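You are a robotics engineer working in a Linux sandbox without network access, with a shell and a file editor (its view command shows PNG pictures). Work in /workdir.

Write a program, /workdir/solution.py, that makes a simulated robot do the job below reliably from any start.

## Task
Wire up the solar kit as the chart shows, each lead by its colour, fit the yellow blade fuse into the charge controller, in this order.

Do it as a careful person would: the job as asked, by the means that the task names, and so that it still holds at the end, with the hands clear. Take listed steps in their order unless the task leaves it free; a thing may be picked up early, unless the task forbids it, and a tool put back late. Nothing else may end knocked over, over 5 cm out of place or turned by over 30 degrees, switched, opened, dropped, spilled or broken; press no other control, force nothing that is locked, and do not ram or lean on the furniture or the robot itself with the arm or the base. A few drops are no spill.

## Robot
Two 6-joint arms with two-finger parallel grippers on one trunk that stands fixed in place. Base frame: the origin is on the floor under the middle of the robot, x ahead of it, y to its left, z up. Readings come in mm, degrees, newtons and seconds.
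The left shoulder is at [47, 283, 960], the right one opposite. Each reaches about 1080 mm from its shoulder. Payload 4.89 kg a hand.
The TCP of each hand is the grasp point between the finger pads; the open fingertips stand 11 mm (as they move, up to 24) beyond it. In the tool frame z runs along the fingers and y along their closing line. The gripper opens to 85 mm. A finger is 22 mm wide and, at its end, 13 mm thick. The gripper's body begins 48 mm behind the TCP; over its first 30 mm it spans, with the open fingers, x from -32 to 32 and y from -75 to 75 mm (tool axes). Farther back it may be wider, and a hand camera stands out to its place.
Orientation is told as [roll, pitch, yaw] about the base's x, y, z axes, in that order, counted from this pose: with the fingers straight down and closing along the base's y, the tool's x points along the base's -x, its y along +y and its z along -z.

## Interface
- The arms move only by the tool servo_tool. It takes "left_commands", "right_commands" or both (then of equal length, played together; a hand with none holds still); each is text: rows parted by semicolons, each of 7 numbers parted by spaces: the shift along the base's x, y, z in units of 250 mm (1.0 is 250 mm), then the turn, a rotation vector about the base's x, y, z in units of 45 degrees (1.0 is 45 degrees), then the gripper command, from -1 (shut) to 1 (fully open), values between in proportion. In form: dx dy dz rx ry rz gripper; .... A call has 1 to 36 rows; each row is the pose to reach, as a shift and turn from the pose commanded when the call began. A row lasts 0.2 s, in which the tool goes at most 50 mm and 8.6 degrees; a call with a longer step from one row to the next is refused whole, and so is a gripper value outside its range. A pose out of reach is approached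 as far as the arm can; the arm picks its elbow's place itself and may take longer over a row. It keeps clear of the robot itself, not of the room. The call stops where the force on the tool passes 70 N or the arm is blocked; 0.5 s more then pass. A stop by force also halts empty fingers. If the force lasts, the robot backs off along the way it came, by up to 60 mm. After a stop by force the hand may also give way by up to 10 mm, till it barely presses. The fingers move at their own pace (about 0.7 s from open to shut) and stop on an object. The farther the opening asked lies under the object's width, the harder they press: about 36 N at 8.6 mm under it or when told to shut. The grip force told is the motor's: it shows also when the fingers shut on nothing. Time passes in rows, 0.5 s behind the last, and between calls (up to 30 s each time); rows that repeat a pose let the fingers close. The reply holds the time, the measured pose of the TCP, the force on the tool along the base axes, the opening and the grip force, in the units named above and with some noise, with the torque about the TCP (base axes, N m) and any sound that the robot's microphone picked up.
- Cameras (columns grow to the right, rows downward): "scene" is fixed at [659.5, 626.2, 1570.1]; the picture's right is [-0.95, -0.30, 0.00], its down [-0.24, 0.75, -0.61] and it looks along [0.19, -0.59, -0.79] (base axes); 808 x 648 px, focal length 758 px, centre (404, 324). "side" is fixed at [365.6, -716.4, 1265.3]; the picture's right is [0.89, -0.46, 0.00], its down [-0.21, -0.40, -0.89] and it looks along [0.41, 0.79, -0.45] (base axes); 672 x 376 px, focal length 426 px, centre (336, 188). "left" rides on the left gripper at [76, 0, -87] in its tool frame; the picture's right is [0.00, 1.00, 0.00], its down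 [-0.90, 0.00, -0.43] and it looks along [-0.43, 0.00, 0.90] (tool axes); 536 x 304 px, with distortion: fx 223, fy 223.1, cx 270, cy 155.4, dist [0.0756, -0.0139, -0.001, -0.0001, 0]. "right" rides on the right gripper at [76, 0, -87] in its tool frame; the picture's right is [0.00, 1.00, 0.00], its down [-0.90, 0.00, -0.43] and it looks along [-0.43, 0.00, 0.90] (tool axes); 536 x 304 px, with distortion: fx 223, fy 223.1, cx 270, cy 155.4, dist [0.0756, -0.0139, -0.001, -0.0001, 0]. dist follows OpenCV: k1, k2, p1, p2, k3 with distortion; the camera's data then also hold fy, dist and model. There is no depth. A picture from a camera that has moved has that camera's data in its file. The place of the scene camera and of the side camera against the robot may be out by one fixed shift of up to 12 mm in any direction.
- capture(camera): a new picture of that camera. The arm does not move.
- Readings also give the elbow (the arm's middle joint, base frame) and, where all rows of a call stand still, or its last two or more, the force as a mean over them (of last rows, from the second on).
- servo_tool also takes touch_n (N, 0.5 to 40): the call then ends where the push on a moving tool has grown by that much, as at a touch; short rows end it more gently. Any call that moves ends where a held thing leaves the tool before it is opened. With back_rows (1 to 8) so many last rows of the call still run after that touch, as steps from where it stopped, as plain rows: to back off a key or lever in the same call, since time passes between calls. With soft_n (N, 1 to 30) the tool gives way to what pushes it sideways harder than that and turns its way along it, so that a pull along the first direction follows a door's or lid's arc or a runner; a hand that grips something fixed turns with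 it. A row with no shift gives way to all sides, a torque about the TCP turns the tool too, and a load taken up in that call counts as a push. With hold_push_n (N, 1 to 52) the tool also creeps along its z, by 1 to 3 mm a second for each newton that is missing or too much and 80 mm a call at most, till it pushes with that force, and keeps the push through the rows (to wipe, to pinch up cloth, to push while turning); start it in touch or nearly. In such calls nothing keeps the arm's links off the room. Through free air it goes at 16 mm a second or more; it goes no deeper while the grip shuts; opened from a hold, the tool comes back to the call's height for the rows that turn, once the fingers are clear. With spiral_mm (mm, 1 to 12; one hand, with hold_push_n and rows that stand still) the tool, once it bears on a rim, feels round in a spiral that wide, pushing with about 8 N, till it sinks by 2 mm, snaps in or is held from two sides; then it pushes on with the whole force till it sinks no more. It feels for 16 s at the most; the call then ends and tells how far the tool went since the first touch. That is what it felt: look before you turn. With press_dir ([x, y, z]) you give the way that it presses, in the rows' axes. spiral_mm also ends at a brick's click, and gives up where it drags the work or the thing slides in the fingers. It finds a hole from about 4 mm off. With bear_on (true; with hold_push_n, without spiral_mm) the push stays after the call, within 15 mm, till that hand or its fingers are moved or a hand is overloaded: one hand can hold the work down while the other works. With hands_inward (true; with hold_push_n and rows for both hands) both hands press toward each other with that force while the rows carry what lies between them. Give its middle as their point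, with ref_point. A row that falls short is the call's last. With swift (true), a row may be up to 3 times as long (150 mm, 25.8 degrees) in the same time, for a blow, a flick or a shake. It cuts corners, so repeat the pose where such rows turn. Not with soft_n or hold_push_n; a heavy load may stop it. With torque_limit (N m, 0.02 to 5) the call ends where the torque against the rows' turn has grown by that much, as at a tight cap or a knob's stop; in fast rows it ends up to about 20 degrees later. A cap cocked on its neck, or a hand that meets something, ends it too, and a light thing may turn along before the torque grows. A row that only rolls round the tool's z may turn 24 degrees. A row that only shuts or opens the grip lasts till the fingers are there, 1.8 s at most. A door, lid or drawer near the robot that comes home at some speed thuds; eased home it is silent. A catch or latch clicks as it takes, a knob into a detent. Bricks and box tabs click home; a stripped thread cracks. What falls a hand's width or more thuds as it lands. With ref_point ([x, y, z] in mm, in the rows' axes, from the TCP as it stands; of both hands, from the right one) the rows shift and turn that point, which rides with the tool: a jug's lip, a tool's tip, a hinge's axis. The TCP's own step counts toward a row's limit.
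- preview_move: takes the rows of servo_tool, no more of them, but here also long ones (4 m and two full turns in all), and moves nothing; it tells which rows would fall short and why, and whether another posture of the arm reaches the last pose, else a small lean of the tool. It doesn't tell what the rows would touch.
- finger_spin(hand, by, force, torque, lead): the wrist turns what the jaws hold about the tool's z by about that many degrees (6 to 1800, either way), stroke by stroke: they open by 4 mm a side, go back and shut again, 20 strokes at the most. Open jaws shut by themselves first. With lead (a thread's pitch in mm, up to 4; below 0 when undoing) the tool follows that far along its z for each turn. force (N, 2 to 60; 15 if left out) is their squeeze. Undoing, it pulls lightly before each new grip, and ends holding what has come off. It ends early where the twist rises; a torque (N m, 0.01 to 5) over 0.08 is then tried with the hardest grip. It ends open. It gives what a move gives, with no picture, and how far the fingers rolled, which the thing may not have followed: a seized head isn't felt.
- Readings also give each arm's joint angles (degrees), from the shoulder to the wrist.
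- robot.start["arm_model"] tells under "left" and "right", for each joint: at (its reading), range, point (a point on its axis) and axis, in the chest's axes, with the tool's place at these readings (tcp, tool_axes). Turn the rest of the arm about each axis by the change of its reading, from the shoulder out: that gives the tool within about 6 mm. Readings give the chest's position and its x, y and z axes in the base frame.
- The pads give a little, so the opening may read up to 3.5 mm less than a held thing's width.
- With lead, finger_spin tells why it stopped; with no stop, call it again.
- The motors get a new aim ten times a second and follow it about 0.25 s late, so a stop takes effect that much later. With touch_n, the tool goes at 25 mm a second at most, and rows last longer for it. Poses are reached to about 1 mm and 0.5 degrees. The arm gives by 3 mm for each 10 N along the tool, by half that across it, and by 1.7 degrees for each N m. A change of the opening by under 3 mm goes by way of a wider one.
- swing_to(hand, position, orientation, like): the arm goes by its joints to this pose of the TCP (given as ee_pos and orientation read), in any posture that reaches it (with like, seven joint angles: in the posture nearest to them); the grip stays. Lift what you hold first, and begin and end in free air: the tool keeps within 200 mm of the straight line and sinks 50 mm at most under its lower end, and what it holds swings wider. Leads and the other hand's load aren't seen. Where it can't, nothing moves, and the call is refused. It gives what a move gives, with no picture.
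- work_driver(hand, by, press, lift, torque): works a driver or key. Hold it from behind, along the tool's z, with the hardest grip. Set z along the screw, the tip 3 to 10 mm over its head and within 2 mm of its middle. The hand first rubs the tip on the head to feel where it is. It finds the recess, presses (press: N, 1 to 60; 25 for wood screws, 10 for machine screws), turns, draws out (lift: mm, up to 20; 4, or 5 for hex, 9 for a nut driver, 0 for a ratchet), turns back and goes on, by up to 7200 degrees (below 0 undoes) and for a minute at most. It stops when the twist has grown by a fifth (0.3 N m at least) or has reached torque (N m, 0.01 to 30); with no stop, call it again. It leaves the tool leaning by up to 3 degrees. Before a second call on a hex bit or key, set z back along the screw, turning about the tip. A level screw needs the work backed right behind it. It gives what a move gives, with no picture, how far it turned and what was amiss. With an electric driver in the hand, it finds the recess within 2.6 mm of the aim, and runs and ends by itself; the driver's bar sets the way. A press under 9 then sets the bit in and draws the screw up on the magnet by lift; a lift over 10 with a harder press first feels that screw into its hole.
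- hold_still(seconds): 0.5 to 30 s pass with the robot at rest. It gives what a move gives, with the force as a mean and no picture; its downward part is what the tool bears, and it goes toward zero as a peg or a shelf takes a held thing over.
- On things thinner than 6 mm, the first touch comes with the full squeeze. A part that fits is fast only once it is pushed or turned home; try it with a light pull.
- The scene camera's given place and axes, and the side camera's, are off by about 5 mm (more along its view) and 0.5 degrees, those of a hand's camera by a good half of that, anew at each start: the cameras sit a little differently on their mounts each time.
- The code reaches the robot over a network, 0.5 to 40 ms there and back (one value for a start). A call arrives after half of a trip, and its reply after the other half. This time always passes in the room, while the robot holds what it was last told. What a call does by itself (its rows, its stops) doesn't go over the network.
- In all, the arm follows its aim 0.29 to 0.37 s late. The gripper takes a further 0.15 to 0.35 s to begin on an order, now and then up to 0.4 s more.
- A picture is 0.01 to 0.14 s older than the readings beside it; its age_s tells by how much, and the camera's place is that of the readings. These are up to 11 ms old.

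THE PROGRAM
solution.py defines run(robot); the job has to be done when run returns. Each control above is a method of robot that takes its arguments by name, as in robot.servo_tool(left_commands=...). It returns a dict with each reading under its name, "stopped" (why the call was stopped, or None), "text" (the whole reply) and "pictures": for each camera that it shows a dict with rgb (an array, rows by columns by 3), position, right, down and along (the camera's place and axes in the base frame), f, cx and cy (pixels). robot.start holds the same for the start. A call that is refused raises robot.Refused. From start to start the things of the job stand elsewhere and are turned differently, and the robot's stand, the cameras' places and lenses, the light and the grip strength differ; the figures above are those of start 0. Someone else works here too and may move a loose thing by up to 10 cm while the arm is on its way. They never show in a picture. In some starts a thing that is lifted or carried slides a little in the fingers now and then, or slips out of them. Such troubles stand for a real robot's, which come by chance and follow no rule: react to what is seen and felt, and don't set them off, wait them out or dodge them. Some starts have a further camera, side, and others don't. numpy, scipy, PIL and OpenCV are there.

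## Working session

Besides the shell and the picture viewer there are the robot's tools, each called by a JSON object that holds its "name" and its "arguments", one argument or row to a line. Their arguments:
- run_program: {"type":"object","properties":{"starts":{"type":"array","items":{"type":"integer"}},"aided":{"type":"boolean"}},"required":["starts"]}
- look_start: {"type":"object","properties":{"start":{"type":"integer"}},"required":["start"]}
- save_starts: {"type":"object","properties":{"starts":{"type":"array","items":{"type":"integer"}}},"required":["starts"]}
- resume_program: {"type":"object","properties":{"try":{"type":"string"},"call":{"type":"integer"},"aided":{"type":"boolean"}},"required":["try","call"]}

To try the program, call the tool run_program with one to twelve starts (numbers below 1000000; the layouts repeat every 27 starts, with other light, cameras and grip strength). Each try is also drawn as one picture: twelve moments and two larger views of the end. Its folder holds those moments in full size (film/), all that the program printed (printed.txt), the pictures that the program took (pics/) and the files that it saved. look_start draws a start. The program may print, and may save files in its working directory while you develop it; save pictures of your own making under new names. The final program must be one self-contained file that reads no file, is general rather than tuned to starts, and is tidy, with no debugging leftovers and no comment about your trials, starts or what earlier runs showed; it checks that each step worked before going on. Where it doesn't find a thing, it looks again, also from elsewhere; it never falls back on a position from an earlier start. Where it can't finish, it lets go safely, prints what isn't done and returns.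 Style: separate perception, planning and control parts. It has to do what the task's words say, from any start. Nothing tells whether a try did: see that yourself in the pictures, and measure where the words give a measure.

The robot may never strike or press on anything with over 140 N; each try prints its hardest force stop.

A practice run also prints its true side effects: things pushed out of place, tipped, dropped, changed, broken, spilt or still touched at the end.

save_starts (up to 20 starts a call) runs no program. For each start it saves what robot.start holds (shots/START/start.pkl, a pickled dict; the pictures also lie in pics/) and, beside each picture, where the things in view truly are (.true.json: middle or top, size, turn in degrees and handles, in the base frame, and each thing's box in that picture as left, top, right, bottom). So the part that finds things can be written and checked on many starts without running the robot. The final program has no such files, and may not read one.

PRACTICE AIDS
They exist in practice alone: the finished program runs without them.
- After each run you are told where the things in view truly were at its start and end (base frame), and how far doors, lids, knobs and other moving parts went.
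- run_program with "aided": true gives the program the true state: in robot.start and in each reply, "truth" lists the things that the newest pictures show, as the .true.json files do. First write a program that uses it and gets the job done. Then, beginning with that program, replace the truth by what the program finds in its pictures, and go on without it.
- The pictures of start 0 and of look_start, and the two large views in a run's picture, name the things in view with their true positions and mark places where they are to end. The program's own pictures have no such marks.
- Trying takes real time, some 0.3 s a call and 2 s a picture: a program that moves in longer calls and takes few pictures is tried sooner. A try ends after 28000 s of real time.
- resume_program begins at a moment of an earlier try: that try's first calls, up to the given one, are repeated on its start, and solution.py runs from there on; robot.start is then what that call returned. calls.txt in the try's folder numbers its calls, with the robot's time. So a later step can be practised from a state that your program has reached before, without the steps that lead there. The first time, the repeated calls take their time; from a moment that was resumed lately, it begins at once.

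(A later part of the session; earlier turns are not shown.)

```bash
cd /workdir && cat src/00_head* src/10_geometry* src/20_kit* src/30_view*
```

```text
"""Wire the solar kit as its chart shows, then fit the blade fuse.

Units are mm, degrees, newtons and seconds. Positions are in the robot's base frame.
The file has five parts: geometry, perception, planning, control and the job itself.
"""
import functools
import heapq
import itertools
import math
from collections import Counter
from dataclasses import dataclass, field, replace
from typing import NamedTuple

import cv2
import numpy as np
from scipy import ndimage
from scipy.optimize import least_squares, minimize
from scipy.spatial.transform import Rotation


# ======================================================================================
# Geometry
# ======================================================================================

HANDS = ("left", "right")
UP = np.array([0.0, 0.0, 1.0])
FINGERS_DOWN = np.diag([-1.0, 1.0, -1.0])


class Setback(Exception):
    """A step did not work out; the caller may look again and retry."""


class Moved(Setback):
    """A thing is no longer where it was seen."""


class Missing(Setback):
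    """A thing cannot be found or reached, so that an immediate retry is of no use."""


def vec(*values):
    return np.array(values, float)


def unit(v):
    return v / np.maximum(np.linalg.norm(v, axis=-1, keepdims=True), 1e-9)


def wrap(angle):
    return (angle + 180.0) % 360.0 - 180.0


def heading_vector(heading):
    return vec(math.cos(math.radians(heading)), math.sin(math.radians(heading)), 0.0)


def heading_of(v):
    return math.degrees(math.atan2(v[1], v[0]))


def turn(axis, angle):
    return Rotation.from_euler(axis, angle, degrees=True).as_matrix()


def from_rotvec(rotvec):
    return Rotation.from_rotvec(rotvec, degrees=True).as_matrix()


def to_rotvec(matrix):
    return Rotation.from_matrix(matrix).as_rotvec(degrees=True)


def tool_axes(heading, tilt=0.0, roll=0.0):
    """Fingers lean toward the heading by tilt and to its left by roll; the camera rides behind."""
    return turn("z", heading) @ turn("x", roll) @ turn("y", -tilt) @ FINGERS_DOWN


@dataclass
class Pose:
    """A frame: its origin, and its axes as the columns of a matrix."""
    p: np.ndarray
    R: np.ndarray

    def __matmul__(self, other):
        return Pose(self.p + self.R @ other.p, self.R @ other.R)

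    def inverse(self):
        return Pose(-self.R.T @ self.p, self.R.T)

    def to_world(self, points):
        return np.asarray(points, float) @ self.R.T + self.p

    def to_local(self, points):
        return (np.asarray(points, float) - self.p) @ self.R

    def shifted(self, offset):
        return Pose(self.p + offset, self.R)

    def turned(self, rotvec, pivot):
        R = from_rotvec(rotvec)
        return Pose(pivot + R @ (self.p - pivot), R @ self.R)

    @property
    def heading(self):
        return heading_of(self.R[:, 0])


def level_pose(point, heading):
    return Pose(np.asarray(point, float), turn("z", heading))


def box_corners(low, high):
    return np.array(list(itertools.product(*zip(low, high))), float)


def fingertip_reach(opening):
    """How far the fingertips stand beyond the TCP; the four-bar fingers advance as they shut."""
    return math.sqrt(57.5 ** 2 - (opening / 2 - 5.7) ** 2) - 33.2


# --- What is known of the kit and of the hands: sizes, never places -------------------

PORTS = ("battery", "panel", "fan", "lamp")      # as labelled on chart and controller, left to right
PORT_OFFSETS = (75.0, 25.0, -25.0, -75.0)        # of the controller's sockets, from its middle
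COLOURS = ("red", "yellow", "blue", "white")
BENCH_HEIGHT = 740.0                             # only aims the first looks; it is then measured
SOCKET_HEIGHT = 35.5
CASE_HEIGHT = 65.7
LEAD_LENGTH = 540.0
STIFF_END = 45.0                                 # a seated plug's lead leaves the socket straight for so far

# Boxes (low corner, high corner). The origin is on the table under the middle of the device's
# front; x runs into the device. The first box of each is its case.
DEVICE_BOXES = {
    "controller": [((0, -110, 0), (122, 110, CASE_HEIGHT)), ((37.5, -16.5, 0), (53, 16.5, 77.6))],
    "battery": [((0, -55, 0), (162, 55, 128)), ((25, -8, 0), (135, 8, 162))],
    "panel": [((0, -45, 0), (100, 45, CASE_HEIGHT)), ((18, -82, 62), (70, 82, 135)),
              ((60, -82, 100), (130, 82, 195)), ((120, -82, 160), (205, 82, 265))],
    "fan": [((0, -50, 0), (135, 50, CASE_HEIGHT)), ((42, -88, 70), (130, 88, 250))],
    "lamp": [((0, -40, 0), (80, 40, CASE_HEIGHT)), ((22, -20, 0), (62, 20, 130)),
             ((11, -18, 132), (73, 18, 178)), ((24, -31, 132), (60, 31, 178)), ((20, -22, 124), (64, 22, 187))],
}
BACKDROP_BOX = ((165, -700, 0), (450, 700, 280))  # the chart stands somewhere in here
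HOLDER_TOP = vec(45.3, 0.0, 77.6)

PLUG_WIDTH = 14.0       # a plug's origin is the middle of its body; x points to its tip
PLUG_NOSE = 14.5
PLUG_TIP = 24.0
FUSE_WIDTH = 29.0       # the fuse's origin is the middle of its body; x points along its blades
FUSE_LENGTH = 19.0
FUSE_THICKNESS = 9.0
BLADE_LENGTH = 11.0
REST_SIZE = (44.0, 52.0, 16.0)

CAMERA_IN_TOOL = vec(76.0, 0.0, -87.0)
CLEAR_SIGHT = unit(vec(-0.28, 0.0, 0.96))        # tool axes: from the camera past the fingertips


def rounded_box(size, radius):
    """Points whose hull is a box with chamfered edges."""
    half = np.array(size) / 2
    return np.vstack([box_corners(-(half - inset), half - inset) for inset in radius * (1 - np.eye(3))])


def rod(start, end, radius):
    """Points whose hull is a round rod along x."""
    angles = np.radians(np.arange(0, 360, 45))
    return np.array([(x, radius * math.cos(a), radius * math.sin(a)) for x in (start, end) for a in angles])


BARREL = rod(14.0, PLUG_TIP, 3.0)
BLADES = [box_corners((FUSE_LENGTH / 2 + 1, y - 3.5, -0.4), (FUSE_LENGTH / 2 + BLADE_LENGTH - 1, y + 3.5, 0.4))
          for y in (-7.7, 7.7)]
# The coloured parts of each kind of thing, its body first. A "lead" is a finger's width of cable.
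SHAPES = {
    "plug": [rounded_box((28.0, PLUG_WIDTH, PLUG_WIDTH), 1.3), rod(-24.0, -14.0, 3.7), rod(-32.0, -24.0, 2.2)],
    "fuse": [rounded_box((FUSE_LENGTH, FUSE_WIDTH, FUSE_THICKNESS), 0.2)],
    "rest": [rounded_box(REST_SIZE, 1.0)],
    "lead": [rod(-11.0, 11.0, 2.0)],
}
METAL_PARTS = {"plug": [BARREL], "fuse": BLADES, "rest": [], "lead": []}
HALF_HEIGHT = {kind: hulls[0][:, 2].max() for kind, hulls in SHAPES.items()}


def finger_boxes(opening):
    """Boxes in the tool frame that hold the fingers and their links."""
    inner, tip = opening / 2, fingertip_reach(opening)
    one_side = [((-11, inner, tip - 40), (11, inner + 13, tip)),
                ((-20, inner - 1, tip - 75), (20, inner + 22, tip - 36)),
                ((-14, inner + 15, tip - 80), (14, inner + 42, tip - 38)),
                ((-14, 30, -95), (14, 70, tip - 62))]
    mirrored = [((lo[0], -hi[1], lo[2]), (hi[0], -lo[1], hi[2])) for lo, hi in one_side]
    return np.array(one_side + mirrored, float)


@dataclass
class Kit:
    """Where the fixed parts stand. frame is the controller's; the devices stand in line with it."""
    frame: Pose
    sockets: dict = field(default_factory=dict)   # (device, port) -> middle of the socket's mouth
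    seated: dict = field(default_factory=dict)    # (device, port) -> colour of the plug in it
    table_front: float = -300.0                   # x of the table's near edge in frame

    @property
    def table(self):
        return self.frame.p[2]

    def on_table(self, points, margin):
        """Whether the points lie that far inside the part of the table that the leads can get to."""
        local = self.frame.to_local(points)
        width = max(abs(self.frame.to_local(mouth)[1]) for mouth in self.sockets.values()) + LEAD_LENGTH / 2
        return (local[..., 0] > self.table_front + margin) & (np.abs(local[..., 1]) < width - margin)

    def device_boxes(self):
        """The devices' boxes in frame."""
        boxes = list(DEVICE_BOXES["controller"]) + [BACKDROP_BOX]
        for (device, _), mouth in self.sockets.items():
            if device != "controller":
                foot = self.frame.to_local(mouth) * vec(1, 1, 0)
                boxes += [np.add(box, foot) for box in DEVICE_BOXES[device]]
        return np.array(boxes, float)

    def plug_boxes(self):
        """The seated plugs' boxes in frame, each with the stiff first stretch of its lead."""
        boxes = []
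        for socket in self.seated:
            mouth = self.frame.to_local(self.sockets[socket])
            boxes += [(mouth + (-30, -8, -8), mouth + (0, 8, 8)), (mouth + (-48, -4, -5), mouth + (0, 4, 4))]
        return np.array(boxes, float).reshape(-1, 2, 3)

    def span(self, port):
        """How far to the left of its socket on the controller the device's socket is."""
        return (self.sockets[port, port] - self.sockets["controller", port]) @ self.frame.R[:, 1]

    def depth_under(self, port, point):
        """How far the point lies inside the V that the port's stiff lead will make; negative outside it."""
        middle = (self.sockets[port, port] + self.sockets["controller", port]) / 2
        ahead, aside, _ = (point - middle) @ self.frame.R
        arm, half = LEAD_LENGTH / 2 - STIFF_END, abs(self.span(port)) / 2
        depth = math.sqrt(max(arm ** 2 - half ** 2, 0.0))
        return (half * (ahead + STIFF_END + depth) - depth * abs(aside)) / arm

    def fuse_seat(self, heading):
        """The pose of the fuse when it is home in its holder; it fits either way round."""
        return self.frame @ Pose(HOLDER_TOP + FUSE_LENGTH / 2 * UP, turn("z", heading) @ turn("y", 90))

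    def seat(self, socket):
        """The pose of a plug that is home in the socket."""
        return Pose(self.sockets[socket] - PLUG_NOSE * self.frame.R[:, 0], self.frame.R)


# ======================================================================================
# Perception
# ======================================================================================

def ramp(x, low, high):
    return np.clip((x - low) / (high - low), 0.0, 1.0)


def disc(diameter):
    return cv2.getStructuringElement(cv2.MORPH_ELLIPSE, (int(diameter) | 1,) * 2)


def first_hit(origin, rays, boxes):
    """Distance along each ray to the nearest of the boxes; infinite where it misses them all."""
    inverse = (1.0 / np.where(np.abs(rays) < 1e-6, 1e-6, rays)).astype(np.float32)
    nearest = np.full(rays.shape[:-1], np.inf, np.float32)
    for low, high in (boxes - origin).astype(np.float32):
        a, b = low * inverse, high * inverse
        near, far = np.minimum(a, b), np.maximum(a, b)
        enter = np.maximum(np.maximum(near[..., 0], near[..., 1]), near[..., 2])
        leave = np.minimum(np.minimum(far[..., 0], far[..., 1]), far[..., 2])
        nearest = np.where((enter <= leave) & (leave > 0), np.minimum(nearest, enter), nearest)
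    return nearest


def on_level(eye, point, height):
    """Where the line of sight through the point meets a level plane."""
    return eye + (point - eye) * (height - eye[2]) / (point[2] - eye[2])


def grown(boxes, margin):
    return boxes + np.array([[-margin], [margin]])


class Camera:
    """A hand camera: its lens, how it really sits on its mount, and how the table looks to it."""

    def __init__(self, picture):
        self.focal = vec(picture["f"], picture.get("fy", picture["f"]))
        self.centre = vec(picture["cx"], picture["cy"])
        self.dist = np.array(picture.get("dist", np.zeros(5)), float)
        self.mount = Pose(np.zeros(3), np.eye(3))
        self.table_tint = None
        height, width = picture["rgb"].shape[:2]
        pixels = np.dstack(np.meshgrid(np.arange(width), np.arange(height))).reshape(-1, 1, 2)
        flat = cv2.undistortPoints((pixels - self.centre) / self.focal, np.eye(3), self.dist)
        self.rays = unit(np.dstack([flat.reshape(height, width, 2), np.ones((height, width))]))

    def project(self, points):
        """Pixels of points given in the camera's frame; far outside the picture if out of sight."""
        depth = np.maximum(points[..., 2], 1e-3)
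        x, y = points[..., 0] / depth, points[..., 1] / depth
        r2 = x * x + y * y
        k1, k2, p1, p2, k3 = self.dist
        gain = 1 + r2 * (k1 + r2 * (k2 + r2 * k3))
        bent = np.stack([x * gain + 2 * p1 * x * y + p2 * (r2 + 2 * x * x),
                         y * gain + p1 * (r2 + 2 * y * y) + 2 * p2 * x * y], -1)
        return np.where(r2[..., None] < 2.5, bent * self.focal + self.centre, -1e4)


class View:
    """One picture with its colour layers. Tints are log colour ratios, less those of the table."""

    def __init__(self, camera, picture, tool, opening):
        self.camera, self.tool = camera, tool
        axes = np.column_stack([picture["right"], picture["down"], picture["along"]])
        self.told = Pose(np.array(picture["position"], float), Rotation.from_matrix(axes).as_matrix())
        self.rays = camera.rays @ self.pose.R.T
        self.fingers = np.isfinite(first_hit(tool.to_local(self.pose.p), self.rays @ tool.R,
                                             grown(finger_boxes(opening), 1.0)))
        logs = np.log(picture["rgb"].astype(np.float32) + 6.0)
        self.bright = logs[..., 1]
        tint = cv2.GaussianBlur(np.dstack([logs[..., 0] - self.bright, logs[..., 2] - self.bright]), (0, 0), 0.7)
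        if camera.table_tint is None:
            camera.table_tint = self._commonest_warm_tint(tint)
        tint -= camera.table_tint
        self.warm, self.cool = tint[..., 0], tint[..., 1]
        self.bare = (np.abs(self.warm) < 0.04) & (np.abs(self.cool) < 0.08) & ~self.fingers & (self.bright > 3.9)
        self.light = self.bright - self._table_brightness()
        self.layers = self._colour_layers()
        self._depths = {}

    @property
    def pose(self):
        return self.told @ self.camera.mount

    def _commonest_warm_tint(self, tint):
        """The table is the largest bright, warm-coloured surface in sight."""
        values = tint[~self.fingers & (self.bright > 4.2) & (tint[..., 0] - tint[..., 1] > 0.25)]
        middle = np.median(values, axis=0)
        for radius in (0.15, 0.08, 0.05):
            middle = np.median(values[np.linalg.norm(values - middle, axis=1) < radius], axis=0)
        return middle

    def _table_brightness(self):
        """How bright the bare table is around each pixel, shadows included."""
        weight = self.bare.astype(np.float32)
        overall = float(np.median(self.bright[self.bare])) if self.bare.any() else 4.9
        total = cv2.blur(self.bright * weight, (41, 41)) + 0.01 * overall
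        return total / (cv2.blur(weight, (41, 41)) + 0.01)

    def _colour_layers(self):
        """For each colour, how far each pixel belongs to it (0 to 1)."""
        warm, cool, light = self.warm, self.cool, self.light
        red = ramp(warm + 0.5 * np.minimum(cool, 0), 0.22, 0.5)
        blue = ramp(np.minimum(cool, 0.6 * cool - 0.7 * warm), 0.27, 0.47)
        yellow = ramp(-cool + 0.4 * np.minimum(light, 0), 0.25, 0.5) * ramp(warm, -0.25, -0.12) * (1 - red)
        vivid = cv2.dilate(np.maximum(red, blue), disc(5))
        grey = ramp(0.9 * cool - 0.45 * warm, 0.06, 0.15) * (1 - vivid)
        wood = ramp(0.55 * warm - 0.85 * cool, 0.05, 0.11) * ramp(warm, 0.02, 0.05)
        wood *= 1 - cv2.dilate(np.maximum(red, yellow), disc(5))
        return {"red": red, "blue": blue, "yellow": yellow, "grey": grey, "wood": wood,
                "white": grey * ramp(light, -0.45, -0.15),
                "green": ramp(-warm - np.maximum(cool, 0), 0.15, 0.35),
                "black": ramp(-light, 0.55, 0.85) * (np.abs(warm) < 0.25)}

    def other_leads(self, colour):
        """How far each pixel belongs to a lead of another colour, blurred fringes included."""
        others = cv2.dilate(np.max([self.layers[other] for other in COLOURS if other != colour], axis=0), disc(3))
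        return others * (1 - self.layers[colour])

    def project(self, points):
        return self.camera.project(self.pose.to_local(points))

    def sample(self, image, points, outside=0.0):
        pixels = self.project(points).astype(np.float32)
        return cv2.remap(np.asarray(image, np.float32), pixels[..., 0], pixels[..., 1], cv2.INTER_LINEAR,
                         borderMode=cv2.BORDER_CONSTANT, borderValue=outside)

    def ray(self, pixel):
        return self.rays[int(round(pixel[1])), int(round(pixel[0]))]

    def depth_to(self, frame, boxes):
        """For each pixel, the distance to the nearest of the boxes, which are given in frame."""
        key = (frame.p.tobytes(), boxes.tobytes())
        if key not in self._depths:
            self._depths[key] = first_hit(frame.to_local(self.pose.p), self.rays @ frame.R, boxes)
        return self._depths[key]


class Sheet:
    """A rectangular grid of points on a plane, onto which a view can be laid."""

    def __init__(self, centre, across, down, size, pitch):
        self.centre, self.across, self.down, self.pitch = np.asarray(centre, float), across, down, pitch
        self.normal = np.cross(across, down)
        self.shape = (int(size[1] / pitch) | 1, int(size[0] / pitch) | 1)
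        self.middle = (vec(*self.shape[::-1]) - 1) / 2
        self.points = self.at(np.dstack(np.meshgrid(np.arange(self.shape[1]), np.arange(self.shape[0]))))

    @classmethod
    def facing(cls, eye, centre, size, pitch):
        along = unit(centre - eye)
        across = unit(np.cross(along, vec(0.31, 0.95, 0.05) if abs(along[2]) > 0.6 else UP))
        return cls(centre, across, np.cross(along, across), (size, size), pitch)

    def at(self, cells):
        offsets = (np.asarray(cells, float) - self.middle) * self.pitch
        return self.centre + offsets[..., :1] * self.across + offsets[..., 1:] * self.down

    def cells(self, points):
        offsets = points - self.centre
        return np.stack([offsets @ self.across, offsets @ self.down], -1) / self.pitch + self.middle

    def cells_seen(self, eye, points):
        """The cells in line with the points, as seen from the eye."""
        normal, rays = self.normal, points - eye
        return self.cells(eye + rays * ((self.centre - eye) @ normal / (rays @ normal))[:, None])

    def outline(self, eye, hulls, fine=3):
        """The share of each cell that convex bodies cover, as seen from the eye."""
        canvas = np.zeros((self.shape[0] * fine, self.shape[1] * fine), np.uint8)
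        for hull in hulls:
            corners = np.round(((self.cells_seen(eye, hull) + 0.5) * fine - 0.5) * 16).astype(np.int32)
            cv2.fillConvexPoly(canvas, cv2.convexHull(corners), 255, cv2.LINE_8, 4)
        return cv2.resize(canvas, self.shape[::-1], interpolation=cv2.INTER_AREA).astype(np.float32) / 255
```

```bash
cd /workdir && cat src/34_find_things* src/36_close_up*
```

```text
# --- The loose things -----------------------------------------------------------------

@dataclass
class Thing:
    """A loose thing as seen. match is the overlap of its modelled outline with its colour (0 to 1)."""
    kind: str
    colour: str
    pose: Pose
    match: float = 1.0
    trust: float = 1.0      # grows as the view is nearer, steeper and less obstructed
    view: View = None

    @property
    def name(self):
        return "fuse rest" if self.kind == "rest" else f"{self.colour} {self.kind}"

    @property
    def hulls(self):
        return [self.pose.to_world(hull) for hull in SHAPES[self.kind]]

    @property
    def size(self):
        return np.ptp(SHAPES[self.kind][0], axis=0)

    @property
    def extent(self):
        """Points of the thing's outline in its own frame, with what sticks out of it."""
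        return np.vstack([box_corners(-self.size / 2, self.size / 2), *METAL_PARTS[self.kind]])

    @property
    def underside(self):
        return self.pose.p[2] - HALF_HEIGHT[self.kind]

    @property
    def merit(self):
        return (self.match - 0.6) * min(self.trust, 1.0)

    def distance(self, point):
        return float(np.linalg.norm((self.pose.p - point)[:2]))


def hidden_pixels(view, kit, colour, distance):
    """Pixels that tell nothing of a thing of this colour that lies at this distance."""
    hidden = view.fingers | (view.depth_to(kit.frame, grown(kit.plug_boxes(), 2.0)) < distance)
    devices = view.depth_to(kit.frame, grown(kit.device_boxes(), 2.0))
    if colour in ("red", "yellow"):
        return hidden | (devices < distance - 12)
    return hidden | np.isfinite(devices)


def descend(cost, start, steps):
    """A local minimum of cost near start; steps are the sizes of the first moves."""
    simplex = np.vstack([start, start + np.diag(steps)])
    result = minimize(cost, start, method="Nelder-Mead",
                      options={"initial_simplex": simplex, "xatol": 0.15, "fatol": 0.5, "maxfev": 50 * len(start)})
    return result.x, result.fun


class Patch:
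    """The surroundings of a point in one view, to which outlines of things of one colour are fitted."""

    def __init__(self, view, kit, colour, centre):
        self.view, self.colour, self.eye = view, colour, view.pose.p
        distance = float(np.linalg.norm(centre - self.eye))
        self.sheet = Sheet.facing(self.eye, centre, 120, max(0.8, distance / 240))
        self.own = self.sample(view.layers[colour])
        self.known = 1 - view.sample(hidden_pixels(view, kit, colour, distance), self.sheet.points, 1.0)
        self.weight = self.known * (1 - 0.9 * self.sample(view.other_leads(colour)))
        self.no_metal = cv2.blur(np.maximum(self.sample(view.bare), self.own * self.known * (colour != "white")), (3, 3))
        self.leave_out([])

    def sample(self, image):
        return self.view.sample(image, self.sheet.points)

    def outline(self, hulls):
        return self.sheet.outline(self.eye, hulls)

    def leave_out(self, neighbours):
        """From now on, the colour that these things explain counts for nothing."""
        self.taken = self.outline([hull for thing in neighbours for hull in thing.hulls])
        self.costs = self.weight * (1 - 2 * self.own) * (1 - self.taken) + 0.1 * self.taken

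    def misfit(self, thing):
        """Falls as the outline covers more of the colour and less of anything else; in mm squared."""
        misfit = float((self.costs * self.outline(thing.hulls)).sum()) * self.sheet.pitch ** 2
        if thing.kind == "plug":
            barrel = self.sheet.cells_seen(self.eye, thing.pose.to_world([(x, 0, 1) for x in (18, 20, 22)]))
            misfit += 70 * ndimage.map_coordinates(self.no_metal, barrel.T[::-1], order=1).mean()
        return misfit

    def settle(self, thing):
        """(the thing moved and turned on its surface to where it fits best, its misfit)"""
        def placed(values):
            return replace(thing, pose=level_pose((*values[:2], thing.pose.p[2]), values[2]))

        values, misfit = descend(lambda v: self.misfit(placed(v)), vec(*thing.pose.p[:2], thing.pose.heading),
                                 vec(2, 2, 8))
        return placed(values), misfit

    def search(self, kind, surface, near=None):
        """(the thing of this kind that fits best around the patch's middle or near a point, its misfit)"""
        height = surface + HALF_HEIGHT[kind]
        middle = on_level(self.eye, self.sheet.centre, height)
        around, reach = (middle, 28) if near is None else (near, 10)
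        far = np.linalg.norm(self.sheet.points - self.sheet.at(self.sheet.cells_seen(self.eye, around[None])), axis=2) > reach
        starts = []
        for heading in range(0, 360 if kind == "plug" else 180, 15):
            thing = Thing(kind, self.colour, level_pose(middle, heading), view=self.view)
            scores = cv2.filter2D(self.costs, -1, self.outline(thing.hulls), borderType=cv2.BORDER_CONSTANT)
            cell = np.unravel_index(np.where(far, np.inf, scores).argmin(), scores.shape)
            starts.append(replace(thing, pose=level_pose(on_level(self.eye, self.sheet.points[cell], height), heading)))
        starts.sort(key=self.misfit)
        rival = next(other for other in starts if abs(wrap(other.pose.heading - starts[0].pose.heading)) > 40)
        return min(self.settle(starts[0]), self.settle(rival), key=lambda fit: fit[1])

    def judged(self, thing):
        """The thing with its match and its trust."""
        outline = self.outline(thing.hulls)
        bulky = cv2.morphologyEx(self.own, cv2.MORPH_OPEN, disc(7 / self.sheet.pitch))
        ring = cv2.dilate(outline, disc(9 / self.sheet.pitch)) * (1 - outline) * self.weight * (1 - self.taken)
        seen = (outline * self.weight).sum()
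        match = (outline * self.weight * self.own).sum() / max(seen + (ring * bulky).sum(), 1e-6)
        sight = thing.pose.p - self.eye
        trust = (seen / max(outline.sum(), 1e-6)) ** 2 * -unit(sight)[2] * 300 / np.linalg.norm(sight)
        return replace(thing, match=float(match), trust=float(trust))

    def blade_evidence(self, fuse):
        """How clearly two stripes stand out from their surroundings on the side of the fuse that its x points to."""
        view = self.view
        strip = Sheet(fuse.pose.to_world((16, 0, 0)), fuse.pose.R[:, 1], fuse.pose.R[:, 0], (32, 8), 0.5)
        hidden = np.maximum(strip.outline(self.eye, fuse.hulls), view.sample(view.fingers, strip.points, 1.0))
        hidden = np.maximum(hidden, view.sample(view.other_leads("white"), strip.points))
        weight = 1 - cv2.dilate(hidden, disc(3))
        image = np.dstack([view.sample(channel, strip.points) for channel in (view.bright, view.warm, view.cool)])
        profile = (image * weight[..., None]).sum(axis=0) / (weight.sum(axis=0)[:, None] + 1e-3)
        steps = np.abs(profile[4:] - profile[:-4]).sum(axis=1) * np.minimum(weight[:, 4:], weight[:, :-4]).mean(axis=0)
        return min(half.mean() for half in np.array_split(np.minimum(steps, 0.2), 2))

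    def explain(self, kinds, surface):
        """Fit things of these kinds in turn, each to the colour left over; returns (things, their total misfit)."""
        things, total = [], 0.0
        for kind in kinds:
            self.leave_out(things)
            thing, misfit = self.search(kind, surface)
            if misfit > -0.35 * thing.size[0] * thing.size[1]:
                break
            things.append(thing)
            total += misfit
        for index, thing in enumerate(things):
            self.leave_out(things[:index] + things[index + 1:])
            if len(things) > 1:
                thing = min(self.settle(thing), self.search(thing.kind, surface, thing.pose.p), key=lambda fit: fit[1])[0]
            if thing.kind == "fuse":
                flipped = replace(thing, pose=level_pose(thing.pose.p, thing.pose.heading + 180))
                thing = max(thing, flipped, key=self.blade_evidence)
            things[index] = self.judged(thing)
        return things, total


def find_things(view, kit, colour, centre, size, fuse_too=False):
    """The things of this colour on the table, within a rectangle along and across the kit's x."""
    sheet = Sheet(vec(*centre[:2], kit.table + 7.0), kit.frame.R[:, 0], kit.frame.R[:, 1], size, 1.25)
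    sight = sheet.points - view.pose.p
    distance = np.linalg.norm(sight, axis=2)
    devices = view.depth_to(kit.frame, grown(kit.device_boxes(), 2.0))
    searched = (distance < 560) & (-sight[..., 2] > 0.42 * distance)
    searched &= view.sample(np.minimum(devices, 1e4), sheet.points) > distance - 12
    searched &= cv2.blur(view.sample(view.bare, sheet.points), (49, 49)) > 0.08
    searched &= kit.on_table(sheet.points, -4.0)
    known = ~hidden_pixels(view, kit, colour, 0.0) & np.isinf(view.depth_to(kit.frame, grown(kit.plug_boxes(), 3.0)))
    mask = ((view.sample(view.layers[colour] * known, sheet.points) > 0.5) & searched).astype(np.uint8)
    covered = view.sample(view.other_leads(colour), sheet.points) > 0.3
    mask |= cv2.morphologyEx(mask, cv2.MORPH_CLOSE, disc(11)) & (covered | (colour == "wood"))
    readings = [("rest",)] if colour == "wood" else [("plug", "plug"), ("fuse", "plug")][:1 + fuse_too]
    bulk = cv2.GaussianBlur(cv2.distanceTransform(mask, cv2.DIST_L2, 5) * sheet.pitch, (0, 0), 3.0)
    things = []
    for _ in range(6):
        cell = np.unravel_index(bulk.argmax(), bulk.shape)
        if bulk[cell] < (9.0 if colour == "wood" else 2.5):
            break
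        patch = Patch(view, kit, colour, sheet.points[cell])
        found = min((patch.explain(kinds, kit.table) for kinds in readings), key=lambda reading: reading[1])[0]
        things += [thing for thing in found if thing.match > 0.7]
        for point in [sheet.points[cell]] + [thing.pose.p for thing in found if thing.distance(sheet.points[cell]) < 24]:
            cv2.circle(bulk, np.round(sheet.cells(point)).astype(int), 45 if colour == "wood" else 13, 0, -1)
    return distinct(things)


def find_on_controller(view, kit):
    """The fuse, in a list, if it lies on the controller's top."""
    sheet = Sheet(kit.frame.to_world((60, 0, CASE_HEIGHT + 7)), kit.frame.R[:, 0], kit.frame.R[:, 1], (120, 220), 1.25)
    bulk = cv2.blur(view.sample(view.layers["yellow"] * ~view.fingers, sheet.points), (13, 13))
    cell = np.unravel_index(bulk.argmax(), bulk.shape)
    if bulk[cell] < 0.6:
        return []
    found = Patch(view, kit, "yellow", sheet.points[cell]).explain(("fuse",), kit.table + CASE_HEIGHT)[0]
    return [fuse for fuse in found if fuse.match > 0.66]


def distinct(things):
    """Of sightings of one and the same thing, keep the best."""
    kept = []
    for thing in sorted(things, key=lambda thing: -thing.merit):
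        if all(other.colour != thing.colour or other.distance(thing.pose.p) > 12 for other in kept):
            kept.append(thing)
    return kept


# --- Close looks at one thing ---------------------------------------------------------

def refit(thing, view, kit, neighbours):
    """The thing as a second view shows it. The two views together tell if it lies on top of something."""
    patches = [Patch(each, kit, thing.colour, thing.pose.p) for each in (thing.view, view)]
    for patch in patches:
        patch.leave_out([other for other in neighbours if other.colour == thing.colour])

    def placed(values):
        return replace(thing, pose=level_pose(thing.pose.p + values[:3], thing.pose.heading + values[3]))

    def cost(values):
        return sum(patch.misfit(placed(values)) for patch in patches) + 6.0 * abs(values[2])

    lifted = np.r_[on_level(thing.view.pose.p, thing.pose.p, thing.pose.p[2] + 18) - thing.pose.p, 0]
    values, _ = min((descend(cost, start, vec(2, 2, 3, 6)) for start in (np.zeros(4), lifted)), key=lambda fit: fit[1])
    fresh = placed(values) if values[2] > 11 else thing
    seen = patches[1].judged(fresh)
    return replace(fresh, match=seen.match, trust=seen.trust)


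def socket_filled(view, kit, socket, colour):
    """Whether the view shows a plug of this colour in the socket; None if it does not tell."""
    plug = Thing("plug", colour, kit.seat(socket))
    patch = Patch(view, replace(kit, seated={}), colour, plug.pose.p)
    body = patch.outline([plug.pose.to_world(rod(-22.0, 12.0, 4.0))])
    seen = body * (1 - view.sample(np.maximum(view.fingers, view.other_leads(colour)), patch.sheet.points, 1.0))
    share = (seen * patch.own).sum() / max(seen.sum(), 1e-6)
    if colour == "white" and find_hole(view, kit.frame, kit.sockets[socket], (2, 2)) is not None:
        return False    # the white cases look like a white plug, but the open socket does not
    return None if seen.sum() < 0.35 * body.sum() or 0.2 < share < 0.6 else share >= 0.6


def lead_masks(view, kit, sheet):
    """For each colour, where on the sheet a lead of it is in plain sight."""
    open_view = ~view.fingers & np.isinf(view.depth_to(kit.frame, grown(kit.device_boxes(), 1.5)))
    masks = {colour: (view.sample(view.layers[colour] * open_view, sheet.points) > 0.45) & kit.on_table(sheet.points, 2.0)
             for colour in (*COLOURS, "wood")}
    return {colour: cv2.morphologyEx(mask.astype(np.uint8), cv2.MORPH_OPEN, np.ones((2, 2), np.uint8))
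            for colour, mask in masks.items()}


class Clutter:
    """A map of what lies around a thing: flat where a lead lies, raised where something stands higher."""

    def __init__(self, thing, kit, neighbours):
        self.thing, view = thing, thing.view
        centre = vec(*thing.pose.p[:2], thing.underside + 4.0)
        self.sheet = sheet = Sheet(centre, kit.frame.R[:, 0], kit.frame.R[:, 1], (440, 640), 1.0)
        masks = lead_masks(view, kit, sheet)
        self.stretches = self._follow_lead(masks) if thing.kind == "plug" else []

        def outline(hulls):
            return (sheet.outline(view.pose.p, hulls, 1) > 0.5).astype(np.uint8)

        body = outline(thing.hulls[:1])
        own = outline(thing.hulls + [thing.pose.to_world(hull) for hull in METAL_PARTS[thing.kind]]
                      + [stretch.hulls[0] for stretch in self.stretches])
        others = np.max([mask for colour, mask in masks.items() if colour != thing.colour], axis=0)
        others *= 1 - cv2.dilate(outline([thing.pose.to_world(hull) for hull in METAL_PARTS[thing.kind]]), disc(5))
        flat = np.maximum(others, masks[thing.colour] * (1 - cv2.dilate(own, disc(5))))
        self.flat = cv2.morphologyEx(flat, cv2.MORPH_OPEN, np.ones((2, 2), np.uint8))
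        covering = self.flat * cv2.erode(body, disc(7))
        self.raised = np.max([cv2.morphologyEx(self.flat, cv2.MORPH_OPEN, disc(11)),
                              outline([other.hulls[0] for other in neighbours]),
                              self.flat * cv2.dilate(covering, disc(41)) * (covering.sum() > 6)], axis=0)
        unknown = view.sample(~view.fingers, sheet.points) < 0.5
        self.room = np.minimum(cv2.distanceTransform(1 - self.flat, cv2.DIST_L2, 5), np.where(unknown, 22, 60))

    def at(self, layer, points):
        cells = np.round(self.sheet.cells(points)).astype(int)
        return layer[np.clip(cells[..., 1], 0, layer.shape[0] - 1), np.clip(cells[..., 0], 0, layer.shape[1] - 1)]

    def _follow_lead(self, masks):
        """Stretches of the plug's own lead, 8 mm apart, from its tail as far as the lead can be told."""
        plug = self.thing
        ridge = cv2.GaussianBlur(masks[plug.colour].astype(np.float32), (0, 0), 1.5)
        covered = np.max([masks[colour] for colour in COLOURS if colour != plug.colour], axis=0)
        evidence = np.maximum(ridge, 0.35 * cv2.dilate(covered, disc(3)))
        point, heading, stretches = plug.pose.to_world((-24, 0, 0)), plug.pose.heading, []
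        point = on_level(plug.view.pose.p, point, self.sheet.centre[2])
        for _ in range(16):
            def support(bend):
                line = point - np.outer(np.arange(3, 17, 2), heading_vector(heading + bend))
                return self.at(evidence, line).mean() - 0.002 * abs(bend)

            bend = max(range(-40, 41, 4), key=support)
            if support(bend) < 0.3:
                break
            heading += bend
            point = point - 8 * heading_vector(heading)
            stretches.append(Thing("lead", plug.colour, level_pose(vec(*point[:2], plug.underside + 2.0), heading)))
        return stretches
```

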